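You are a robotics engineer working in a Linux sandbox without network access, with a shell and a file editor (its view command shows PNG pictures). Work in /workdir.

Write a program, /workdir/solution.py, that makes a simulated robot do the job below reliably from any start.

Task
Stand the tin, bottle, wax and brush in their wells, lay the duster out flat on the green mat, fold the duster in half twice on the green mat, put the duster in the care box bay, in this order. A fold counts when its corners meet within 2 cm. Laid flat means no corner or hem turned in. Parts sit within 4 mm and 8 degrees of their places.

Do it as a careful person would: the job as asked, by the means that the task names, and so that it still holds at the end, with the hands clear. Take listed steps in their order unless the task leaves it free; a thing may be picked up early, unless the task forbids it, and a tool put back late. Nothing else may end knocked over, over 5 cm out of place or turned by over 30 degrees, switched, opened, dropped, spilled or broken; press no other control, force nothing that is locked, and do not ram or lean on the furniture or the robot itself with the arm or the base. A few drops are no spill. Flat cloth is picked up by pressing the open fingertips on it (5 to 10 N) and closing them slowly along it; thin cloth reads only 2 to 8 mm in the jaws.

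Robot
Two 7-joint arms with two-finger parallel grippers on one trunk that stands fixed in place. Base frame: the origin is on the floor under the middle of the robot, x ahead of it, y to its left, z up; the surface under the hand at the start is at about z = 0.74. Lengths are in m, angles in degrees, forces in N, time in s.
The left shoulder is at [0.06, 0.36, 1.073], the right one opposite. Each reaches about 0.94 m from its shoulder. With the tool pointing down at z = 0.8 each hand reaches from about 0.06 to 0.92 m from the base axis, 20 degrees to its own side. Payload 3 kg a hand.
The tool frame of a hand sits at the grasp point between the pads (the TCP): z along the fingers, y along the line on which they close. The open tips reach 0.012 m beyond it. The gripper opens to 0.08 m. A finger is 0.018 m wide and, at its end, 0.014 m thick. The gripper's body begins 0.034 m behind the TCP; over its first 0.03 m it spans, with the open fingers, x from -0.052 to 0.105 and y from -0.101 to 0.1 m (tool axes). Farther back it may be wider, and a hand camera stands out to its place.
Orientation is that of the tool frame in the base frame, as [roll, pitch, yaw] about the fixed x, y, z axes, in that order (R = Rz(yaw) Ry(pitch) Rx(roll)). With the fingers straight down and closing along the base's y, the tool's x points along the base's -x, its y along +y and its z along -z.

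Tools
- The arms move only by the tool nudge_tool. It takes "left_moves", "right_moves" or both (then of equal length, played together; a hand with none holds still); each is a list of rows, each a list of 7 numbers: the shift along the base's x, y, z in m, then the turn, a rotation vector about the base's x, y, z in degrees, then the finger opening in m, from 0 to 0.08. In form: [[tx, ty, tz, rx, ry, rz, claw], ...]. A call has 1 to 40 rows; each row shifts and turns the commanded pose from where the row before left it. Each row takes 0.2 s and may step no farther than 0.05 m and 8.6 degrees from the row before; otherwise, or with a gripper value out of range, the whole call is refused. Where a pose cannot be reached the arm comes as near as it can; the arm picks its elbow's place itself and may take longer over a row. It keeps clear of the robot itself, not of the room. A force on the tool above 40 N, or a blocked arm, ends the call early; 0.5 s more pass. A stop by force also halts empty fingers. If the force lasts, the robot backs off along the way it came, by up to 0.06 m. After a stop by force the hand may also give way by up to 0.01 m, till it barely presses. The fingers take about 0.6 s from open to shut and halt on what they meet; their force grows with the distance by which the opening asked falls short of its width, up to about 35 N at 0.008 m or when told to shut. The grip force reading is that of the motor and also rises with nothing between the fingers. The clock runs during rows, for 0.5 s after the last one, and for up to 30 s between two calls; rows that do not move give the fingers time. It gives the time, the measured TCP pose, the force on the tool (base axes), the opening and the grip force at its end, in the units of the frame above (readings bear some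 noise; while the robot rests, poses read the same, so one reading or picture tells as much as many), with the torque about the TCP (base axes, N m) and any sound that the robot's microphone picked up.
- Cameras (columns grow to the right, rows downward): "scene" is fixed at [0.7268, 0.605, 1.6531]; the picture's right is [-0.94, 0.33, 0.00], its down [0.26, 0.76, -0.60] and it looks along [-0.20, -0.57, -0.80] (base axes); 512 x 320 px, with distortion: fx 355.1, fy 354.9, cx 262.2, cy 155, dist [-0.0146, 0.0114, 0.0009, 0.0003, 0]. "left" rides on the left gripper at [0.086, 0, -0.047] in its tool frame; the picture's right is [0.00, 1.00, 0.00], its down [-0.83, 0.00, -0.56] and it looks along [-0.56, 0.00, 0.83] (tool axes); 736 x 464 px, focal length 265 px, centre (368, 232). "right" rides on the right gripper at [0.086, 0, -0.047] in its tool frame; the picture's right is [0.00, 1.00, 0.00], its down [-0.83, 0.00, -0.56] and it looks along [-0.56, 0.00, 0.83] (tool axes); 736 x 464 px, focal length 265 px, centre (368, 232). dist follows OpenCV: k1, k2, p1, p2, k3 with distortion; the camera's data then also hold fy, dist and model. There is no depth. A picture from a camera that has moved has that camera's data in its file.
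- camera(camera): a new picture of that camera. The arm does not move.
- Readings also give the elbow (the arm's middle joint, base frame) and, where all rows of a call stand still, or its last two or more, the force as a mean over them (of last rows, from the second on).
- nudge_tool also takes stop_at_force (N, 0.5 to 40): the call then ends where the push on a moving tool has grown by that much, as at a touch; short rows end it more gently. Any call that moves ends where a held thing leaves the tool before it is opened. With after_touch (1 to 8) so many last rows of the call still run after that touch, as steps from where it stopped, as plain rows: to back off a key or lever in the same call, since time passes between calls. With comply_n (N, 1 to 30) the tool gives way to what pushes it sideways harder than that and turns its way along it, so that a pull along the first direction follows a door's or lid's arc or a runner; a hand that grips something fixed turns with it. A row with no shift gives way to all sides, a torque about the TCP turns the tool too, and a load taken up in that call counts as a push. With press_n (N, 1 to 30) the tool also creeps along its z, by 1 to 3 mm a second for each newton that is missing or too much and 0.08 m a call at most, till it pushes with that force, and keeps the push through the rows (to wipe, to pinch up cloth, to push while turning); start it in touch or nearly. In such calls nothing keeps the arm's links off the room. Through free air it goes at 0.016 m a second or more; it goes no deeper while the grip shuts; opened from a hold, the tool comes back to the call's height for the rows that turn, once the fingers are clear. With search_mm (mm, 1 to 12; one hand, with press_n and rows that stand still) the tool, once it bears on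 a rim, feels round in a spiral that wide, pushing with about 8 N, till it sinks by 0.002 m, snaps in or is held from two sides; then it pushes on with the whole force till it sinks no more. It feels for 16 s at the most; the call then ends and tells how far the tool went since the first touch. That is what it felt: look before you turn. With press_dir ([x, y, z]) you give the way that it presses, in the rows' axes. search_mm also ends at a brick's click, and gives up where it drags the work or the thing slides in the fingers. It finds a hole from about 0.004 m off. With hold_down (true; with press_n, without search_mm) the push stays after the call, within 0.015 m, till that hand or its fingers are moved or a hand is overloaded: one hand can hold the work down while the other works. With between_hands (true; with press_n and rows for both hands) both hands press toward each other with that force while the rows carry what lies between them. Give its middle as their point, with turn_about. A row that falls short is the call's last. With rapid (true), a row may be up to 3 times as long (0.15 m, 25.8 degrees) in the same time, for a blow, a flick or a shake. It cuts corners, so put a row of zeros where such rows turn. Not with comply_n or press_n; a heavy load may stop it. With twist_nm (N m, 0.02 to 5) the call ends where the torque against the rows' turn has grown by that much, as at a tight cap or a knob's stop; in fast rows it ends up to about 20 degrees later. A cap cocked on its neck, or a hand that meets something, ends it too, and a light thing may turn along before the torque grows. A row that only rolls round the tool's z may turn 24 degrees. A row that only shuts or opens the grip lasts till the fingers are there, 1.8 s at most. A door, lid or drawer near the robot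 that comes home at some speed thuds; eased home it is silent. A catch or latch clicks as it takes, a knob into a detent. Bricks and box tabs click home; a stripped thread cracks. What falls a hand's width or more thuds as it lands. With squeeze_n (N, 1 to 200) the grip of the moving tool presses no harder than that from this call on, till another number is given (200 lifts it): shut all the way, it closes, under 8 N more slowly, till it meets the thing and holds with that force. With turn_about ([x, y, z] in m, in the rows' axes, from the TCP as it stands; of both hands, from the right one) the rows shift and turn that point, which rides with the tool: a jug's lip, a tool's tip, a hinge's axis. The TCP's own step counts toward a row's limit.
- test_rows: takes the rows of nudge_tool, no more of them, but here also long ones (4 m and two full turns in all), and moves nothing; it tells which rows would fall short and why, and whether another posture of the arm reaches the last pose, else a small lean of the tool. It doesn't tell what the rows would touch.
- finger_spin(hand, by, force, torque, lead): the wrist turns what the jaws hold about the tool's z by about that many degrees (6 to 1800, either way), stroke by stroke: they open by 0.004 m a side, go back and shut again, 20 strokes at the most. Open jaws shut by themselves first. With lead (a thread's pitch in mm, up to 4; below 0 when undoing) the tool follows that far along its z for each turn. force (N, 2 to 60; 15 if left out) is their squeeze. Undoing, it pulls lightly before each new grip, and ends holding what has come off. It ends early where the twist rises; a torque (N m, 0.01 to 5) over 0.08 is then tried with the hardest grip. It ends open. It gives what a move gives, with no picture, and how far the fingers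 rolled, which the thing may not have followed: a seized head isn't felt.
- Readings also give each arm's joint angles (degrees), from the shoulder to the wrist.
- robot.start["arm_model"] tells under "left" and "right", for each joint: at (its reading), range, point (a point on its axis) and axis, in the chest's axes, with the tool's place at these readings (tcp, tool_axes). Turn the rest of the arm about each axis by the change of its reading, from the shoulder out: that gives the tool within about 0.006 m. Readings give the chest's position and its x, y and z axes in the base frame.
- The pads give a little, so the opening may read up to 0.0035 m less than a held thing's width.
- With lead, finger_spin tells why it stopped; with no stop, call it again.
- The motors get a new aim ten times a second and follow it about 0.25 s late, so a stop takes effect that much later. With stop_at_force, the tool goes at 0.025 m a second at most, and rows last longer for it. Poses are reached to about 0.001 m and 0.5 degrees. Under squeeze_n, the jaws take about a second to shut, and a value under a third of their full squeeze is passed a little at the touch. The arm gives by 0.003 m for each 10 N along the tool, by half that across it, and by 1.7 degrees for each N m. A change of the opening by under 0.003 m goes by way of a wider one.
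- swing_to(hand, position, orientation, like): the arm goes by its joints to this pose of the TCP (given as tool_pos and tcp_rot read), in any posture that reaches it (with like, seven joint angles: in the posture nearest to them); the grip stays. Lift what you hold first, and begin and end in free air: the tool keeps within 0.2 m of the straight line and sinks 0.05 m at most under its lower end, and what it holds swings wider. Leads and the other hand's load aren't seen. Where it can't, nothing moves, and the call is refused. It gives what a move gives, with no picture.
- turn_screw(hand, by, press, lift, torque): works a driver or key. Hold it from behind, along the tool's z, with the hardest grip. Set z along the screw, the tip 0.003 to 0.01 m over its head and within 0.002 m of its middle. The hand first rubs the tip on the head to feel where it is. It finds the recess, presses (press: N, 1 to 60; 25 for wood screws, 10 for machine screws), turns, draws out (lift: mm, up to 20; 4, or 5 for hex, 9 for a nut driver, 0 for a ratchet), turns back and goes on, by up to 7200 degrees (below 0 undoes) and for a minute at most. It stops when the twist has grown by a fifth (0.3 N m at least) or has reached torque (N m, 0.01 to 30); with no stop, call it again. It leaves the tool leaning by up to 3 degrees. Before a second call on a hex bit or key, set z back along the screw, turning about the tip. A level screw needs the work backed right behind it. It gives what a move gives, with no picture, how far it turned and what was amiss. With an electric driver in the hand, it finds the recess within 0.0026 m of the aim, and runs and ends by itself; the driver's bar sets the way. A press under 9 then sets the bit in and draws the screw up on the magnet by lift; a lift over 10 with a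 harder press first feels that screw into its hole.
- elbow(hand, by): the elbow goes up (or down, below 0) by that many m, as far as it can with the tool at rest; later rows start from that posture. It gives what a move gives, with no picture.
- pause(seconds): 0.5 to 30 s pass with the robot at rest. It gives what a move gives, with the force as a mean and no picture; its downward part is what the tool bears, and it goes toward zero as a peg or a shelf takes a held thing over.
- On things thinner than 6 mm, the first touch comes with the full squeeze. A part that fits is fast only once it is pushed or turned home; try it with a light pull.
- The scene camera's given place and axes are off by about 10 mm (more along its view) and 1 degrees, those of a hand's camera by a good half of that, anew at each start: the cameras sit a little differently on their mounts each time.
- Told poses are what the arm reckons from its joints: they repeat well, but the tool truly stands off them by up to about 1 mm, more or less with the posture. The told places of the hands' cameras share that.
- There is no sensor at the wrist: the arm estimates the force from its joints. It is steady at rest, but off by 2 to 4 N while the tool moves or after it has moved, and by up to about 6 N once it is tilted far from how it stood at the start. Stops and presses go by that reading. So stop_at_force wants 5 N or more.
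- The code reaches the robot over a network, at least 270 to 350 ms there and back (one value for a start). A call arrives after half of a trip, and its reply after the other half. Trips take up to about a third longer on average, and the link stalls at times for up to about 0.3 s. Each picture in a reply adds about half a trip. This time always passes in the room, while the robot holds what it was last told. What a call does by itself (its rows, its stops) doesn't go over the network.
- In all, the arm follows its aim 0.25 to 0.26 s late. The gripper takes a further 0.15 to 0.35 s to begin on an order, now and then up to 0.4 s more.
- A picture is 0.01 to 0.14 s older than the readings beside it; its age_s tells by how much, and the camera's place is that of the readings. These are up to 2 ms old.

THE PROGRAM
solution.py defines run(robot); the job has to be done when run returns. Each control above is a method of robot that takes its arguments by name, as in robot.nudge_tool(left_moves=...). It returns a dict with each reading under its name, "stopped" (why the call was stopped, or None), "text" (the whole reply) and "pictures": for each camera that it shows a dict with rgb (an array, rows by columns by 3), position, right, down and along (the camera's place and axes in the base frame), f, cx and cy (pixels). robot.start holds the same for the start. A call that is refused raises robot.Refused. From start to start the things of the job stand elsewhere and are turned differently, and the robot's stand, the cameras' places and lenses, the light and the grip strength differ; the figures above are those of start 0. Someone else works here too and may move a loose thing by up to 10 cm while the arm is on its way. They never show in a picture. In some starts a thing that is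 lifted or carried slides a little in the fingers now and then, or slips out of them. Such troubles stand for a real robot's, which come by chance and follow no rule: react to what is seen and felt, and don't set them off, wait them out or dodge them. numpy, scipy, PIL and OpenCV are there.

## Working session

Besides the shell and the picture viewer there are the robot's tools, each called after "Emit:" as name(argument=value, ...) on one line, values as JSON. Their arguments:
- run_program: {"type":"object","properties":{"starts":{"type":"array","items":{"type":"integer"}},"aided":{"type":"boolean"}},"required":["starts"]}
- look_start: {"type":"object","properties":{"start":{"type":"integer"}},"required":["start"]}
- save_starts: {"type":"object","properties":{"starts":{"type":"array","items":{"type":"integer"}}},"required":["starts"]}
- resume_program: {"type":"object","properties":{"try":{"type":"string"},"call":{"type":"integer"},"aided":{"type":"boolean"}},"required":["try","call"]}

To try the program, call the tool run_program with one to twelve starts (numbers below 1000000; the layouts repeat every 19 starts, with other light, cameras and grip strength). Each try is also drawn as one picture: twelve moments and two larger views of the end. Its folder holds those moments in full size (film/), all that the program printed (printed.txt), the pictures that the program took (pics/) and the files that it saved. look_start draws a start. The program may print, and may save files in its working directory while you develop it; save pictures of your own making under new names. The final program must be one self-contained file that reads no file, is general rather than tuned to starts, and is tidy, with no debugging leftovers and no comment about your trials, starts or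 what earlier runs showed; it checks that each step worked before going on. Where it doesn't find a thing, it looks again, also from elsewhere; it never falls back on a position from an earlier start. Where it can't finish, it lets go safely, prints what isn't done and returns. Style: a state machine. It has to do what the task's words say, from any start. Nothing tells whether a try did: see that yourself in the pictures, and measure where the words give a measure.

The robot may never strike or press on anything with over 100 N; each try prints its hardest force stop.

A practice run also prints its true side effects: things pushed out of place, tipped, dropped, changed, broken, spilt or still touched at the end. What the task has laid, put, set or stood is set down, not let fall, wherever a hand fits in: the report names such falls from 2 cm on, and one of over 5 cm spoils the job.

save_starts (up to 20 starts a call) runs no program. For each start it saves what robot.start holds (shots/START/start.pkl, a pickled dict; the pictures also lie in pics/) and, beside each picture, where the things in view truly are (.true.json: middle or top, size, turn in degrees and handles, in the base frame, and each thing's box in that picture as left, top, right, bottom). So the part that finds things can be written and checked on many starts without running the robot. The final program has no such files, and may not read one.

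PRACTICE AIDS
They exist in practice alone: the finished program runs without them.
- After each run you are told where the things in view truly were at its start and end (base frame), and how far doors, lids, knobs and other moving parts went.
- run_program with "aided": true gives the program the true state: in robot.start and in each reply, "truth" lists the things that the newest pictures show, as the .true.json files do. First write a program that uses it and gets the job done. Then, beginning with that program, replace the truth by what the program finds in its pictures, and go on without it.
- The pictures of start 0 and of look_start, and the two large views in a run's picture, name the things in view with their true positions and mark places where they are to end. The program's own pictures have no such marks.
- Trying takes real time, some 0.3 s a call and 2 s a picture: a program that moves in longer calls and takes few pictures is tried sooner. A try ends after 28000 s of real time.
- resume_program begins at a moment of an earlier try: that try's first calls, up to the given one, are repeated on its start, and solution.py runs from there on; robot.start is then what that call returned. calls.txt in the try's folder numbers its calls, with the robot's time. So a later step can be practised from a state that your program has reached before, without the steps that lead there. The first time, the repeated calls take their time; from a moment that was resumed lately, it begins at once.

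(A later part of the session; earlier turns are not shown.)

```bash
cd /workdir; cat src/f_outline* src/h_cloth* src/exp4* src/devbase*
```

```text
# ------------------------------------------------------------------ the duster's outline

SQUARE = 0.298
# `arms` point from the corner along its two edges, `runs` tell how far these go on straight.
Corner = namedtuple("Corner", "p angle arms runs blunt")


def left_of(v):
    return np.cross(UP, v)


class Outline:
    """The edge of the duster as a camera sees it on the table: points, anticlockwise."""

    GAP = 0.0015

    def __init__(self, view, middle, half=0.42, height=0.003):
        chart = Chart(at_height(middle, TABLE_Z + height), half, 0.001)
        blue, seen = chart.draw(view, view.blueness())
        contours = cv2.findContours(np.uint8((blue > 0) & seen), cv2.RETR_EXTERNAL,
                                    cv2.CHAIN_APPROX_NONE)[0]
        contour = max(contours, key=cv2.contourArea, default=None)
        self.area = 0 if contour is None else cv2.contourArea(contour) * chart.cell ** 2
        if self.area < 0.0004:
            raise Setback("the duster is not in sight")
        pixels = contour[::-1 if cv2.contourArea(contour, True) > 0 else 1, 0]
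        cut = ~ndimage.binary_erosion(seen, iterations=3)[pixels[:, 1], pixels[:, 0]]
        ring = ndimage.gaussian_filter1d(chart.place(pixels), 1.2, axis=0, mode="wrap")
        length = np.r_[0, np.cumsum(np.linalg.norm(np.diff(ring, axis=0), axis=1))]
        at = np.arange(0, length[-1], self.GAP)
        self.points = np.stack([np.interp(at, length, c) for c in ring.T], 1)
        self.true = np.interp(at, length, cut) == 0
        self.whole = self.true.all()
        moments = cv2.moments(contour)
        self.middle = chart.place(np.array([moments["m10"], moments["m01"]]) / moments["m00"])

    def corners(self):
        """The places where the edge turns outwards by more than 50 degrees, in their order."""
        ahead, behind = (np.roll(self.points, k, 0) - self.points for k in (-14, 14))
        angles = np.degrees(np.arctan2(np.cross(ahead, behind)[:, 2], (ahead * behind).sum(1))) % 360
        angles = angles + 1e-6 * np.arange(len(angles))
        tips = (angles == ndimage.minimum_filter1d(angles, 25, mode="wrap")) & (angles < 130)
        return [self._corner(k) for k in np.nonzero(tips & self.true)[0]]

    def _corner(self, k):
        tip, lines = self.points[k], []
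        for way in (1, -1):
            arm = self.points[(k + way * np.arange(5, 215)) % len(self.points)]
            for end in range(12, len(arm)):
                chord = arm[end] - arm[0]
                if abs((arm[:end] - arm[0]) @ left_of(unit(chord))).max() > 0.003 + 0.015 * norm(chord):
                    break
            start = arm[:min(40, max(12, end - 5))]
            along = np.linalg.svd(start - start.mean(0), full_matrices=False)[2][0]
            along *= np.sign(along @ (arm[11] - arm[0]))
            lines.append((start.mean(0), along, norm(arm[end] - tip)))
        (a, u, _), (b, v, _) = lines
        angle = (bearing(v) - bearing(u)) % 360
        p = a + u * ((b - a) @ left_of(v)) / (u @ left_of(v)) if 60 < angle < 120 else tip
        return Corner(p, angle, (u, v), (lines[0][2], lines[1][2]), norm(p - tip))

    def frame(self):
        """The corners of the least rectangle round the duster, anticlockwise from near left."""
        ring = cv2.boxPoints(cv2.minAreaRect(np.float32(self.points[:, :2])))
        ring = np.c_[ring, np.full(4, self.points[0, 2])]
        return ring[np.argsort([(bearing(p - ring.mean(0)) - 90) % 360 for p in ring])]

    def shift_to(self, other, spot):
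        """How far the edge near a spot has to move to lie on that of another outline."""
        near = self.points[np.linalg.norm((self.points - spot)[:, :2], axis=1) < 0.045]
        edge, shift = other.points[other.true], np.zeros(3)
        if len(near) == 0 or len(edge) == 0:
            return shift, np.inf
        tree = cKDTree(edge)
        for _ in range(12):
            distance, nearest = tree.query(near + shift)
            shift = shift + np.mean(edge[nearest] - near - shift, 0)
        return at_height(shift, 0), np.median(distance)


def is_square(corner, slack=12):
    return abs(corner.angle - 90) < slack and min(corner.runs) > 0.035 and corner.blunt < 0.008


# ------------------------------------------------------------------ handling the duster

PINCH_JAW = 0.04
IN_FROM_HEM, IN_FROM_CORNER = 0.012, 0.016
LAY_Z = 0.772


class Cloth:
    """Pinches the duster up, lays it out, folds it and takes it to the bay."""

    def __init__(self, bench):
        self.bench, self.arms = bench, bench.arms
        self.outline = None
        self.last_held = None
        self.areas = []

    def on_mat(self, x, y, z=TABLE_Z):
        """A point given from the middle of the mat, along its edges as seen from the robot."""
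        return at_height(placed(self.bench.mat, (x, y, 0)), z)

    def obstacles(self):
        return Planner(self.bench.box, self.bench.parts, None).obstacles(None)

    def look(self):
        """Take the duster's outline from straight above."""
        spot = self.on_mat(-0.1, 0)
        for aside in ASIDE:
            view = self.bench.look("right", eye_pose(spot + aside, 180, 0, 0.42))
            try:
                self.outline = Outline(view, spot)
            except Setback:
                continue
            log('outline', self.outline.area / SQUARE ** 2, self.outline.whole, [(np.round(c.p[:2], 3).tolist(), round(c.angle), np.round(c.runs, 2).tolist(), round(c.blunt * 1000)) for c in self.outline.corners()]); log_cloth(self.bench.robot)  # DEV
            if self.outline.whole:
                return self.outline
            spot = at_height(self.outline.middle - [0.09, 0, 0], TABLE_Z)
        raise Setback("the duster is not wholly in sight")

    def reaching(self, hand, p, yaw):
        """The pose with the least lean at which the hand gets to a point, or None."""
        heading, obstacles = bearing(p - shoulder(hand)), self.obstacles()
        for lean, swerve in itertools.product(range(0, 61, 3), (0, 15, -15, 30, -30)):
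            pose = Pose(p, tool(yaw, lean, heading + swerve))
            if within_reach(hand, pose, 0.005) and gap_to(obstacles, placed(pose, HAND_BODY)) > 0.008:
                return pose
        return None

    def can_pinch(self, hand, pose):
        pose = Pose(at_height(pose.p, TABLE_Z + 0.016), pose.R)
        return (within_reach(hand, pose, 0.005)
                and gap_to(self.obstacles(), placed(pose, hand_points(PINCH_JAW))) > 0.002)

    def pinch(self, spots, layers=1):
        """Press open fingertips on the hem and close them slowly, after a last look at it."""
        arms = self.arms
        arms.park(*[h for h in HANDS if h not in spots])
        above = {h: Pose(at_height(spot.p, 0.83), spot.R) for h, spot in spots.items()}
        arms.move(*arms.overhead(**above), *[still(h) for h in spots])
        for hand, spot in spots.items():
            close = Outline(self.bench.picture(hand), spot.p, 0.1)
            shift, misfit = self.outline.shift_to(close, spot.p)
            log('shift', hand, shift * 1000, misfit * 1000)  # DEV
            if norm(shift) > 0.025 or misfit > 0.006:
                raise Setback("the duster is not where it was")
            above[hand] = Pose(above[hand].p + shift, spot.R)
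        arms.move({**above, **{h + "_jaw": PINCH_JAW for h in spots}},
                  {h: at_height(above[h].p, TABLE_Z + 0.0145 + 0.0015 * layers) for h in spots},
                  step=0.02)
        jaws = np.arange(PINCH_JAW - 0.006, -0.006, -0.006)
        arms.move({**dict.fromkeys(spots), "rows": 4},
                  *[{h + "_jaw": jaw for h in spots} for jaw in jaws], press_n=7)
        log('pinched', [arms.width(h) for h in spots]); log_cloth(self.bench.robot)  # DEV
        if min(arms.width(h) for h in spots) < 0.0008:
            raise Setback("the fingers took up no cloth")

    def carry(self, way, step=0.035):
        """Go through way points that map hands to a point and a yaw, leaning as needed."""
        poses = []
        for point in way:
            poses.append({h: self.reaching(h, *point[h]) for h in point})
            if any(pose is None for pose in poses[-1].values()):
                raise Setback("the way for the duster is out of reach")
        self.arms.move(*poses, step=step)

    def let_go(self, hands):
        arms = self.arms
        arms.move({**{h + "_jaw": 0.03 for h in hands}, "rows": 4})
        arms.move({h: raised(arms.aim[h], 0.08) for h in hands}, step=0.025)

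    # ---------------------------------------------------------- laying out

    def edge_spot(self, hand, p, outward, prefer):
        """The pinch whose jaws close across an edge at p, with its yaw nearest to the one given."""
        yaw = prefer + wrap(bearing(outward) + 90 - prefer, 180)
        return Pose(p - IN_FROM_HEM * outward, tool(yaw))

    def drag_by_corner(self):
        """Hang the duster from a corner and draw it out along the front of the mat."""
        choices = []
        for corner in self.outline.corners():
            worth = is_square(corner) * (0.1 + min(*corner.runs, 0.1)) - abs(corner.angle - 90) / 1000
            worth += norm(corner.p - (self.outline.middle if self.last_held is None else self.last_held))
            u, v = corner.arms
            if is_square(corner, 25):
                places = [(corner.p + IN_FROM_CORNER * u, -left_of(u)), (corner.p + IN_FROM_CORNER * v, left_of(v))]
            else:
                outward = -compass(bearing(u) + corner.angle / 2)
                places = [(corner.p - 0.004 * outward, outward)]
            for p, outward in places:
                spot = self.edge_spot("right", p, outward, 45)
                if self.can_pinch("right", spot):
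                    choices.append((worth, spot, bearing(unit(u + v)) - tilt_and_yaw(spot.R)[1]))
        if not choices:
            raise Setback("no corner of the duster is within reach")
        _, spot, inward = max(choices, key=lambda choice: choice[0])
        self.pinch({"right": spot}, 2)
        yaw = tilt_and_yaw(spot.R)[1]
        laid = 45 + wrap(90 - inward - 45, 180)
        start, end = self.on_mat(-0.14, 0.26, 1.18), self.on_mat(-0.08, -0.22, LAY_Z)
        self.carry([{"right": (at_height(spot.p, 0.9), yaw)},
                    {"right": (at_height((spot.p + start) / 2, 1.19), laid)},
                    {"right": (start, laid)}], step=0.045)
        self.carry([{"right": (start + s * (end - start), laid)} for s in np.linspace(0, 1, 6)[1:]])
        self.let_go(["right"])
        self.last_held = end

    def hem_holds(self):
        """Pinches at the two ends of a long stretch of hem that starts at a square corner."""
        for corner in filter(is_square, self.outline.corners()):
            for arm, run, side in zip(corner.arms, corner.runs, (1, -1)):
                if run > 0.22:
                    far = self.outline.points[np.argmin(np.linalg.norm(
                        self.outline.points - corner.p - min(run, SQUARE) * arm, axis=1))]
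                    along = unit(at_height(far - corner.p, 0))
                    ends = sorted([corner.p + IN_FROM_CORNER * along, far - IN_FROM_CORNER * along],
                                  key=lambda p: -p[1])
                    yield run, {h: self.edge_spot(h, p, -side * left_of(along), -90 * SIDE[h])
                                for h, p in zip(HANDS, ends)}

    def kite_holds(self):
        """Pinches at a corner, and on the hem a little way from the corner opposite to it."""
        points = self.outline.points
        for corner in filter(is_square, self.outline.corners()):
            tip = points[np.argmax(np.linalg.norm(points - corner.p, axis=1))]
            if norm(tip - corner.p) > 0.385 and tip[1] < corner.p[1]:
                for arm, run, side in zip(corner.arms, corner.runs, (1, -1)):
                    hem = corner.p + np.clip(run - 0.03, 0.06, 0.15) * arm
                    near = points[np.linalg.norm(points - tip, axis=1) < 0.03]
                    axis = unit(at_height(hem - tip, 0))
                    across = left_of(axis) * (np.ptp(near @ left_of(axis)) / 2 + (near @ left_of(axis)).min() - tip @ left_of(axis))
                    if run > 0.07:
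                        yield run, {"left": self.edge_spot("left", hem, -side * left_of(arm), -90),
                                    "right": Pose(tip + 0.02 * axis + across, tool(bearing(axis)))}

    def best_hold(self, holds):
        usable = [(worth, spots) for worth, spots in holds
                  if all(self.can_pinch(h, spot) for h, spot in spots.items())
                  and abs(wrap(bearing(spots["left"].p - spots["right"].p) - 90)) < 60]
        return max(usable, key=lambda hold: hold[0])[1] if usable else None

    def lay_by_two(self, spots, is_hem):
        """Hang the duster between both hands and lay it down, moving away from the robot."""
        arms = self.arms
        self.pinch(spots, 1 if is_hem else 2)
        left, right = (arms.pose(h).p for h in HANDS)
        span = norm(left - right) - 0.003
        skew = 0.0 if is_hem else np.degrees(np.arccos(min(1, (SQUARE - 0.025) / span)))
        depth = (SQUARE - 0.03) * np.cos(np.radians(skew))
        ahead = bearing(self.bench.mat.R[:, 0]) + skew

        def pair(middle, z, heading):
            return {h: (at_height(middle + SIDE[h] * span / 2 * compass(heading + 90), z),
                        heading - 90 * SIDE[h]) for h in HANDS}

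        for inset in np.arange(0.045, 0, -0.005):
            near = inset - MAT_HALF
            end = self.on_mat(near + SQUARE - 0.03 - span / 2 * np.sin(np.radians(skew)),
                              MAT_HALF - max(inset, 0.012) - SQUARE / 2)
            last = self.reaching("left", *pair(end, LAY_Z, ahead)["left"])
            if last is not None and last.R[2, 2] < -0.98:
                break
        start, top = end - (depth + 0.06) * compass(ahead), TABLE_Z + depth + 0.035
        middle, heading = (left + right) / 2, bearing(left - right) - 90
        rise = [pair(middle, 0.82, heading)]
        rise[0] = {h: (rise[0][h][0], tilt_and_yaw(spots[h].R)[1]) for h in HANDS}
        rise += [pair(middle + s * (start - middle), min(top + 0.02, 0.85 + 0.45 * s), heading + s * (ahead - heading))
                 for s in np.linspace(0, 1, 6)[1:]]
        self.carry(rise, step=0.04)
        dev_pic(self.bench.robot, 'scene')  # DEV
        self.carry([pair(start + s * (end - start), top + s * (LAY_Z - top), ahead)
                    for s in np.linspace(0, 1, 8)[1:]], step=0.03)
        log('laid at', [(h, arms.pose(h).p, norm(tilt_and_yaw(arms.pose(h).R)[0])) for h in HANDS])  # DEV
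        self.let_go(HANDS)
        self.last_held = end

    def is_flat(self):
        corners = [c for c in self.outline.corners() if is_square(c) and c.blunt < 0.005]
        return len(corners) == 4 and self.outline.area > 0.955 * SQUARE ** 2

    def spread(self):
        """One step towards a flat duster."""
        hem, kite = self.best_hold(self.hem_holds()), self.best_hold(self.kite_holds())
        stuck = len(self.areas) >= 2 and self.outline.area < min(self.areas[-2] + 0.004, 0.8 * SQUARE ** 2)
        if (hem or kite) and not stuck:
            log('ACT', 'hem' if hem else 'kite')  # DEV
            self.areas.append(self.outline.area)
            self.lay_by_two(hem or kite, hem is not None)
        else:
            log('ACT corner')  # DEV
            self.areas = []
            self.drag_by_corner()

    # ---------------------------------------------------------- folding

    def fold_over(self, spots, ends, layers):
        """Pinch an edge, and take it over in a low arch to where it is to lie."""
        self.pinch(spots, layers)
        starts = {h: self.arms.pose(h).p for h in spots}
        way = []
        for s in np.linspace(0, 1, 9)[1:]:
            z = TABLE_Z + 0.015 + s * (LAY_Z - TABLE_Z - 0.015) + 0.085 * np.sin(np.pi * s)
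            along = (s + (1 - np.cos(np.pi * s)) / 2) / 2
            way.append({h: (at_height(starts[h] + along * (ends[h] - starts[h]), z),
                            tilt_and_yaw(spots[h].R)[1]) for h in spots})
        self.carry(way, step=0.025)
        log('folded at', [(h, self.arms.pose(h).p, norm(tilt_and_yaw(self.arms.pose(h).R)[0])) for h in spots])  # DEV
        self.let_go(list(spots))

    def fold_away(self):
        corners = sorted(filter(is_square, self.outline.corners()),
                         key=lambda c: (bearing(c.p - self.outline.middle) - 90) % 360)
        near_left, near_right, far_right, far_left = (c.p for c in corners)
        near, far = unit(near_left - near_right), unit(far_left - far_right)
        spots = {h: self.edge_spot(h, p - SIDE[h] * IN_FROM_CORNER * near, left_of(near), -90 * SIDE[h])
                 for h, p in zip(HANDS, (near_left, near_right))}
        ends = {h: p - SIDE[h] * IN_FROM_CORNER * far + 0.03 * left_of(far)
                for h, p in zip(HANDS, (far_left, far_right))}
        self.fold_over(spots, ends, 1)

    def fold_across(self):
        near_left, near_right, far_right, far_left = self.outline.frame()
        right, left = (near_right + far_right) / 2, (near_left + far_left) / 2
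        outward = unit(right - left)
        self.fold_over({"right": self.edge_spot("right", right, outward, 0)}, {"right": left + 0.03 * outward}, 2)

    def stow(self):
        near_left, near_right, far_right, far_left = self.outline.frame()
        right, left = (near_right + far_right) / 2, (near_left + far_left) / 2
        outward, width = unit(left - right), norm(left - right)
        for hand in HANDS:
            spot = self.edge_spot(hand, left, outward, 0)
            if self.can_pinch(hand, spot):
                break
        else:
            raise Setback("the folded duster is out of reach")
        self.pinch({hand: spot}, 4)
        bay, yaw = placed(self.bench.box, BAY_MIDDLE), bearing(self.bench.box.R[:, 0])
        along = compass(yaw + 90)
        self.carry([{hand: (at_height(spot.p - 0.03 * outward, 0.85), yaw)},
                    {hand: (at_height(spot.p - 0.03 * outward, 0.92), yaw)},
                    {hand: (at_height(bay - 0.1 * along, 0.92), yaw)},
                    {hand: (at_height(bay - 0.085 * along, 0.885), yaw)},
                    {hand: (at_height(bay + (width / 2 - 0.025) * along, LAY_Z + 0.01), yaw)}], step=0.025)
        self.let_go([hand])


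def run(robot):
    robot=Spy(robot); A=Arms(robot); B=Bench(robot,A); B.survey(0); fails=0
    B.parts={}
    C=Cloth(B); acts=0
    while fails<3 and acts<6:
        try:
            C.look()
            if C.is_flat():
                log('ACT fold1'); C.fold_away(); C.look(); log('ACT fold2'); C.fold_across(); C.look(); log('ACT stow'); C.stow(); C.look(); break
            acts+=1; C.spread()
        except Setback as e:
            fails+=1; log('SETBACK',e); print('SETBACK',e)
            for h in HANDS:
                if A.jaw[h]<0.01:
                    if A.width(h)>0.0008: A.feel({h:at_height(B.mat.p+[-0.1,0.1*SIDE[h]+0.05,0],0.78)})
                    A.feel({h+'_jaw':0.04},still(h))
                if A.aim[h].p[2]<0.85: A.feel({h:raised(A.aim[h],0.07)})
    else: C.look()


import os, re, time, pickle
def log(*a):
    with open('log.txt','a') as f: f.write(' '.join(str(np.round(x,4).tolist()) if isinstance(x,(np.ndarray,float)) else str(x) for x in a)+'\n')
def start_no(): return int(re.findall(r'start(\d+)',os.getcwd())[-1])
class Spy:
    def __init__(s,robot):
        s.r=robot; s.start=robot.start; s.Refused=robot.Refused; s.n=0; s.last=robot.start; s.truth={}; s.note(robot.start); s.t0=time.time()
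    def note(s,o):
        for t in o.get('truth',[]): s.truth[t['name']]=t
    def __getattr__(s,name):
        def f(**k):
            o=getattr(s.r,name)(**k); s.n+=1; s.note(o)
            if name=='camera':
                d=s.truth.get('duster')
                import glob
                fs=sorted(glob.glob('pics/*.png'))
                log(f"#{s.n} pic {os.path.basename(fs[-1]) if fs else ''}")
                if fs:
                    with open('shots.pkl','ab') as g: pickle.dump(dict(file=fs[-1],n=s.n,truth=dict(s.truth),now=[t['name'] for t in o.get('truth',[])],jaw=s.last.get(k['camera']+'_width',0.08)),g)
            elif name=='test_rows':
                if 'short' in o['text']: log(f"#{s.n} test",o['text'][:200])
            else:
                s.last=o
                for h in HANDS:
                    if h+'_moves' in k or name!='nudge_tool':
                        log(f"#{s.n} t={o['t']} r={time.time()-s.t0:.0f} {h} {o[h+'_tool_pos']} rot {o[h+'_tcp_rot']} F {o[h+'_ft_force']} w {o[h+'_width']} q {[round(x) for x in o[h+'_joint angles']]}",{a:b for a,b in k.items() if 'moves' not in a} or '',o['stopped'] or '')
            return o
        return f

TN={'tin':'dubbin tin','bottle':'oil bottle','wax':'wax block','brush':'horsehair brush'}
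def off_truth(robot,part,pose):
    t=robot.truth.get(TN[part.name])
    if pose is None or t is None: return None if pose is None else np.round(pose.p,4).tolist()
    c=placed(pose,part.middle); return 'ERR',np.round((c-t['centre'])*1e3,1).tolist()+([] if part.is_round else [round(wrap(bearing(pose.R[:,0])-t['yaw']-90,180),1)])+([] if pose.R[2,2]>0.9 else ['LYING'])
def log_cloth(robot):
    d=robot.truth.get('duster')
    if d: log('   TRUE',d['lies_open'],d['own_corners'],'top',d['top_z'])
def dev_pic(robot,c): robot.camera(camera=c)
```

```bash
cd /workdir; cat src/c_view* src/d_bench*
```

```text
# ------------------------------------------------------------------ pictures

CAMERA_AT = np.array([0.086, 0.0, -0.047])
CAMERA_AXES = np.array([[0.0, 1.0, 0.0], [-0.829, 0.0, -0.559], [-0.559, 0.0, 0.829]])
CAMERA_TILT = 34.0


# Mean and scatter of log(red / green), log(green / blue) and log(green), the table being zero.
COLOURS = {
    "pale": ((0.0, 0.03, 0.1), (0.06, 0.06, 0.4)),
    "black": ((0.0, 0.0, -1.25), (0.09, 0.09, 0.38)),
    "mat": ((-0.61, 0.19, -0.1), (0.07, 0.04, 0.5)),
    "tin": ((-0.38, 0.08, -0.45), (0.11, 0.045, 0.55)),
    "glare": ((-0.19, 0.01, 0.2), (0.045, 0.04, 0.35)),
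    "sheen": ((-0.01, -0.04, -0.65), (0.04, 0.04, 0.18)),
    "amber": ((0.41, 0.72, -0.8), (0.06, 0.22, 0.35)),
    "wax": ((0.16, 0.72, -0.1), (0.045, 0.15, 0.5)),
    "beech": ((0.17, 0.25, -0.05), (0.035, 0.055, 0.4)),
    "walnut": ((0.28, 0.22, -0.5), (0.05, 0.1, 0.35)),
    "tan": ((0.23, 0.41, 0.05), (0.03, 0.04, 0.3)),
}


def eye_pose(target, yaw, tilt, distance):
    """Tool pose whose camera looks at the target, tilted off the vertical towards yaw."""
    R = tool(yaw, tilt - CAMERA_TILT)
    return Pose(np.array(target) - distance * R @ CAMERA_AXES[2] - R @ CAMERA_AT, R)


def box_corners(low, high):
    return np.array(list(itertools.product(*zip(low, high))))


def sample(image, uv):
    """Values of an image at pixel positions of any shape."""
    flat = uv.reshape(-1, uv.shape[-2], 2).astype(np.float32)
    values = cv2.remap(image, flat[..., 0], flat[..., 1], cv2.INTER_LINEAR,
                       borderMode=cv2.BORDER_REPLICATE)
    return values.reshape(uv.shape[:-1] + image.shape[2:])


class View:
    """A picture with its camera; `free` marks the pixels that nothing of the hand hides."""

    def __init__(self, picture, jaw=None, error=np.zeros(6), cast=None):
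        self.image = cv2.GaussianBlur(picture["rgb"].astype(np.float32), (0, 0), 0.7)
        self.told = Pose(np.array(picture["position"], float), Rotation.from_matrix(
            np.array([picture[k] for k in ("right", "down", "along")], float).T).as_matrix())
        self.eye = self.corrected(error).eye
        self.focal = np.array([picture["f"], picture.get("fy", picture["f"])])
        self.centre = np.array([picture["cx"], picture["cy"]]) - 0.5
        self.free = np.zeros(self.image.shape[:2], np.float32)
        self.free[2:-2, 2:-2] = 1
        if jaw is not None:
            self._hide_fingers(jaw)
        self._balance(cast)

    def _balance(self, cast):
        """Take out the camera's colour cast and exposure, by the grey of the table."""
        red, green, blue = cv2.split(np.log(self.image + 4))
        self.colour = cv2.merge([red - green, green - blue, green])
        uv = np.stack(np.meshgrid(np.arange(0.0, red.shape[1], 4),
                                  np.arange(0.0, red.shape[0], 4)), -1)
        x, y, _ = self.on_level(uv, TABLE_Z).transpose(2, 0, 1)
        on_bench = (abs(x - 0.7) < 0.35) & (abs(y) < 0.6) & (self.free[::4, ::4] > 0)
        seen = np.vstack([self.colour[::4, ::4][on_bench], [[0.04, 0.1, 4.9]] * 50])
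        if cast is None:
            cast = seen[-1, :2]
            for window in (0.13, 0.08, 0.04):
                near = np.linalg.norm(seen[:, :2] - cast, axis=1) < window
                cast = np.median(np.vstack([seen[near, :2], cast]), 0)
        plain = np.minimum(*[np.linalg.norm(seen[:, :2] - cast - COLOURS[name][0][:2], axis=1)
                             for name in ("pale", "mat")]) < 0.08
        plain[-50:] = True
        self.cast = cast
        self.colour -= np.float32([*cast, np.median(seen[plain, 2])])
        self._likeness = {}

    def likeness(self, paint):
        """How much each pixel looks like one of the named COLOURS, from 0 to 1."""
        if paint not in self._likeness:
            distance = np.min([cv2.transform(((self.colour - mean) / scatter) ** 2, np.ones((1, 3)))
                               for mean, scatter in np.float32([COLOURS[n] for n in paint.split()])], 0)
            self._likeness[paint] = 1 / (1 + (distance / 6) ** 2)
        return self._likeness[paint]

    def blueness(self):
        """Above zero on the duster, below on the mat, the table and the box."""
        return -self.colour[..., 1] - 0.1 + np.minimum(0, -self.colour[..., 0] - 0.05)

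    def _hide_fingers(self, jaw):
        tip = box_corners((-0.012, -0.002, -0.012), (0.011, 0.016, 0.013))
        root = box_corners((-0.013, 0.0, -0.042), (0.013, 0.028, -0.012))
        for side, block in itertools.product((1, -1), (tip, root)):
            local = ((block + [0, jaw / 2, 0]) * [1, side, 1] - CAMERA_AT) @ CAMERA_AXES.T
            self.hide(placed(self.told, local))

    def hide(self, points):
        uv = np.clip(self.project(points), -2000, 2000).astype(np.int32)
        cv2.fillConvexPoly(self.free, cv2.convexHull(uv), 0)

    def corrected(self, error):
        """The same picture from a camera that is off by a shift and a turn in its own axes."""
        view = copy.copy(self)
        view.eye = Pose(placed(self.told, error[:3]), self.told.R @ turn(error[3:]))
        return view

    def project(self, points):
        local = (points - self.eye.p) @ self.eye.R
        return self.centre + self.focal * local[..., :2] / np.maximum(local[..., 2:], 1e-3)

    def on_level(self, uv, z):
        """The points at height z that these pixels show."""
        rays = np.concatenate([(uv - self.centre) / self.focal, np.ones_like(uv[..., :1])], -1)
        rays = rays @ self.eye.R.T
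        return self.eye.p + rays * (z - self.eye.p[2]) / np.minimum(rays[..., 2:], -1e-3)


class Chart:
    """A square grid over a level plane; rows run along x and columns along y."""

    def __init__(self, middle, half, cell):
        self.cell = cell
        self.low = np.array(middle, float) - [half, half, 0]
        self.size = int(round(2 * half / cell)) + 1
        self.points = self.place(np.stack(np.meshgrid(*[np.arange(self.size)] * 2), -1))

    def place(self, uv):
        uv = np.asarray(uv, float)
        return self.low + self.cell * np.stack([uv[..., 1], uv[..., 0], 0 * uv[..., 0]], -1)

    def draw(self, view, image):
        """The image of a view laid on this grid, and where that view sees the grid."""
        uv = np.clip(view.project(self.points), -10, 2000)
        return sample(image, uv), sample(view.free, uv) > 0.99

    def merge(self, views, image_of):
        """The mean over the views that see each cell."""
        drawn = [self.draw(view, image_of(view)) for view in views]
        count = sum(seen for _, seen in drawn)
        return (sum(image * seen for image, seen in drawn) / np.maximum(count, 1)).astype(np.float32)


# ------------------------------------------------------------------ fitting outlines

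# The cue is "ridge" for a thin bright line, else the paint that ends at the edge, if any.
Edges = namedtuple("Edges", "view points tangents cue")


def lines(*ends, gap=0.004):
    """Points and tangents along straight lines, given by their two ends."""
    points, tangents = [], []
    for a, b in np.array(ends, float):
        count = max(2, int(round(norm(b - a) / gap)))
        points += [a + s * (b - a) for s in (np.arange(count) + 0.7) / (count + 0.4)]
        tangents += [unit(b - a)] * count
    return np.array(points), np.array(tangents)


def rectangle(x, y, half_x, half_y, z, gap=0.004):
    ring = [(x + a * half_x, y + b * half_y, z) for a, b in ((1, 1), (-1, 1), (-1, -1), (1, -1))]
    return lines(*zip(ring, ring[1:] + ring[:1]), gap=gap)


def circle(x, y, radius, z, count=36):
    spokes = np.array([compass(a) for a in np.arange(count) * 360 / count])
    return np.array([x, y, z]) + radius * spokes, np.cross(UP, spokes)


def joined(*curves):
    return tuple(np.concatenate(column) for column in zip(*curves))


def seek_edges(edges, reach):
    """For each outline point: the picture's normal, the way to the edge on it, and a weight."""
    view = edges.view
    uv = view.project(edges.points)
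    along = view.project(edges.points + 0.001 * edges.tangents) - uv
    along /= np.maximum(np.linalg.norm(along, axis=1, keepdims=True), 1e-9)
    normal = np.stack([-along[:, 1], along[:, 0]], 1)
    ticks = np.arange(-reach - 2, reach + 2.1, 0.5)
    track = uv[:, None] + ticks[:, None] * normal[:, None]
    track = np.clip(track, -10, 2000)
    profile = sum(sample(view.image, track + s * along[:, None]) for s in (-1.5, 0, 1.5)) / 3
    if edges.cue == "ridge":
        grey = profile.mean(2)
        response = 2 * (grey[:, 4:-4] - np.maximum(grey[:, :-8], grey[:, 8:]))
    else:
        response = np.linalg.norm(profile[:, 6:-2] - profile[:, 2:-6], axis=2)
    response = response / (profile.mean((1, 2))[:, None] + 20)
    ticks = ticks[4:-4]
    peaks = np.zeros_like(response)
    top = (response[:, 1:-1] >= response[:, :-2]) & (response[:, 1:-1] >= response[:, 2:])
    peaks[:, 1:-1] = top * np.sqrt(np.maximum(response[:, 1:-1], 0))
    favour = np.exp(-0.7 * (ticks / reach) ** 2)
    if edges.cue not in (None, "ridge"):
        alike = sample(view.likeness(edges.cue), track)
        favour = favour * (0.4 + abs(alike[:, 8:] - alike[:, :-8]))
    best = np.clip(np.argmax(peaks * favour, 1), 1, len(ticks) - 2)
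    rows = np.arange(len(uv))
    a, b, c = (response[rows, best + k] for k in (-1, 0, 1))
    way = ticks[best] + 0.25 * (c - a) / np.maximum(2 * b - a - c, 1e-6)
    seen = sample(view.free, track).min(1) > 0.99
    weight = np.clip((peaks[rows, best] ** 2 - 0.04) / 0.12, 0, 1) * seen
    return normal, np.clip(way, -reach, reach), weight, seen


def fit_outline(outline, x, spread, reaches):
    """Least squares fit of outline(x, near), a list of Edges, to the edges in the pictures.

    The outline is the one that shows at the values `near`.  `spread` is the expected error of
    each first guess.  Gives the fitted values and the share of the outline that is on an edge.
    """
    first, x, spread = np.array(x, float), np.array(x, float), np.array(spread, float)

    def pixels(values):
        return np.concatenate([e.view.project(e.points) for e in outline(values, x)])

    for reach in reaches:
        normal, way, weight, seen = joined(*[seek_edges(e, reach) for e in outline(x, x)])
        uv = pixels(x)
        slope = np.stack([((pixels(x + 0.01 * d) - uv) * normal).sum(1) * 100
                          for d in np.diag(spread)], 1)
        slope[~seen] = 0
        step = np.zeros(len(x))
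        for scale in np.geomspace(reach / 2, max(0.5, reach / 6), 8):
            w = weight / (1 + ((way - slope @ step) / scale) ** 2) ** 2 / 4
            step = np.linalg.solve((slope.T * w) @ slope + np.eye(len(x)),
                                   (slope.T * w) @ way - (x - first) / spread)
        x = x + step * spread
    hits = (abs(way - slope @ step) < 1.2) & (weight > 0.2)
    return x, hits.sum() / max(seen.sum(), 20)


# ------------------------------------------------------------------ the mat and the box

MAT_HALF = 0.195
MAT_RULING = np.arange(-0.175, 0.18, 0.05)
MAT_GRID = lines(*[((g, -0.175, 0), (g, 0.175, 0)) for g in MAT_RULING],
                 *[((-0.175, g, 0), (0.175, g, 0)) for g in MAT_RULING], gap=0.0125)
MAT_BORDER = rectangle(0, 0, MAT_HALF, MAT_HALF, 0, gap=0.0125)

# The box's own x points from the bay to the wells; heights count from the table.
BOX_HALF, BOX_WALL = np.array([0.143, 0.12]), 0.006
FLOOR_Z, INSERT_Z, RIM_Z = 0.006, 0.018, 0.026
INSERT_X, WELL_X = 0.063, 0.1002
WELL_Y = {"tin": 0.0805, "bottle": 0.017, "wax": -0.034, "brush": -0.0851}
BAY_MIDDLE = np.array([-0.0375, 0.0, FLOOR_Z])
WELL_RIMS = {"tin": circle(WELL_X, WELL_Y["tin"], 0.0253, INSERT_Z, 72),
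             "bottle": circle(WELL_X, WELL_Y["bottle"], 0.0163, INSERT_Z, 48),
             "wax": rectangle(WELL_X, WELL_Y["wax"], 0.0183, 0.0133, INSERT_Z, 0.002),
             "brush": rectangle(WELL_X, WELL_Y["brush"], 0.0303, 0.0133, INSERT_Z, 0.002)}
INSERT_EDGES = joined(*WELL_RIMS.values(),
                      lines(((INSERT_X, -0.105, INSERT_Z), (INSERT_X, 0.105, INSERT_Z))))
RIM_EDGES = rectangle(0, 0, *BOX_HALF, RIM_Z, gap=0.008)
BENCH_MIDDLE = np.array([0.65, 0.0, TABLE_Z])
MOUNT_SPREAD = [0.004, 0.004, 0.008, 0.6, 0.6, 0.6]


def edges_of(view, pose, curve, cue=None):
    return Edges(view, placed(pose, curve[0]), curve[1] @ pose.R.T, cue)


def box_edges(view, box):
    return [edges_of(view, box, INSERT_EDGES, "tan"), edges_of(view, box, RIM_EDGES)]


def nudged(pose, change, pivot=(0, 0, 0)):
    """A pose shifted and turned about a point of its own, both in the base's axes."""
    R = turn(change[3:]) @ pose.R
    return Pose(placed(pose, pivot) + change[:3] - R @ pivot, R)


def match_plan(chart, layers, plan, turns):
    """Best level pose of a plan, a function from own x and y to weights for each layer."""
    reach = int(0.29 / chart.cell)
    offsets = np.mgrid[-reach:reach + 1, -reach:reach + 1].transpose(1, 2, 0) * chart.cell
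    image = cv2.copyMakeBorder(cv2.merge(layers), *[reach] * 4, cv2.BORDER_CONSTANT)
    best = (0.0, None)
    for yaw in turns:
        x, y = (offsets @ turn(yaw * UP)[:2, :2]).transpose(2, 0, 1)
        template = cv2.merge([np.float32(weights) for weights in plan(x, y)])
        _, score, _, at = cv2.minMaxLoc(cv2.matchTemplate(image, template, cv2.TM_CCORR))
        score /= np.maximum(template, 0).sum()
        if score > best[0]:
            best = (score, level_pose(*chart.place(at)[:2], yaw))
    return best


def find_mat(views):
    chart = Chart(BENCH_MIDDLE, 0.66, 0.006)

    def plan(x, y):
        edge = np.maximum(abs(x), abs(y))
        return [np.where(edge < MAT_HALF, 1, -1) * (edge < MAT_HALF + 0.03)]

    green = chart.merge(views, lambda v: np.maximum(v.likeness("mat"), v.blueness() > 0))
    return match_plan(chart, [green], plan, range(-45, 45, 3))


def find_box(views):
    chart = Chart(BENCH_MIDDLE + INSERT_Z * UP, 0.66, 0.006)

    def plan(x, y):
        edge = np.maximum(abs(x) - BOX_HALF[0], abs(y) - BOX_HALF[1])
        insert = (x > INSERT_X) & (edge < -BOX_WALL)
        around = (edge > 0) & (edge < 0.03)
        return [((edge < 0) & ~insert) - 1.0 * around, 2.0 * insert - ((edge < 0.03) & ~insert)]

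    layers = [chart.merge(views, lambda v: v.likeness(name)) for name in ("walnut", "tan")]
    return match_plan(chart, layers, plan, range(-180, 180, 4))


def calibrate(views, mat, box):
    """Fit the places of the mat, the box and each hand's camera on its mount, all together."""

    def outline(x, _):
        mat, box, edges = level_pose(*x[:3]), level_pose(*x[3:6]), []
        for hand, error in zip(HANDS, x[6:].reshape(2, 6)):
            for view in views[hand]:
                view = view.corrected(error)
                edges += [edges_of(view, mat, MAT_GRID, "ridge"),
                          edges_of(view, mat, MAT_BORDER, "mat"), *box_edges(view, box)]
        return edges

    first = [v for pose in (mat, box) for v in (*pose.p[:2], bearing(pose.R[:, 0]))] + [0] * 12
    x, share = fit_outline(outline, first, [0.01, 0.01, 2] * 2 + MOUNT_SPREAD * 2,
                           (14, 10, 6, 3, 2, 2))
    return level_pose(*x[:3]), level_pose(*x[3:6]), dict(zip(HANDS, x[6:].reshape(2, 6))), share


def fit_box(views, box, spread, reaches):
    def outline(x, _):
        return [edges for view in views for edges in box_edges(view, nudged(box, x))]

    x, share = fit_outline(outline, np.zeros(6), spread, reaches)
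    return nudged(box, x), share
```

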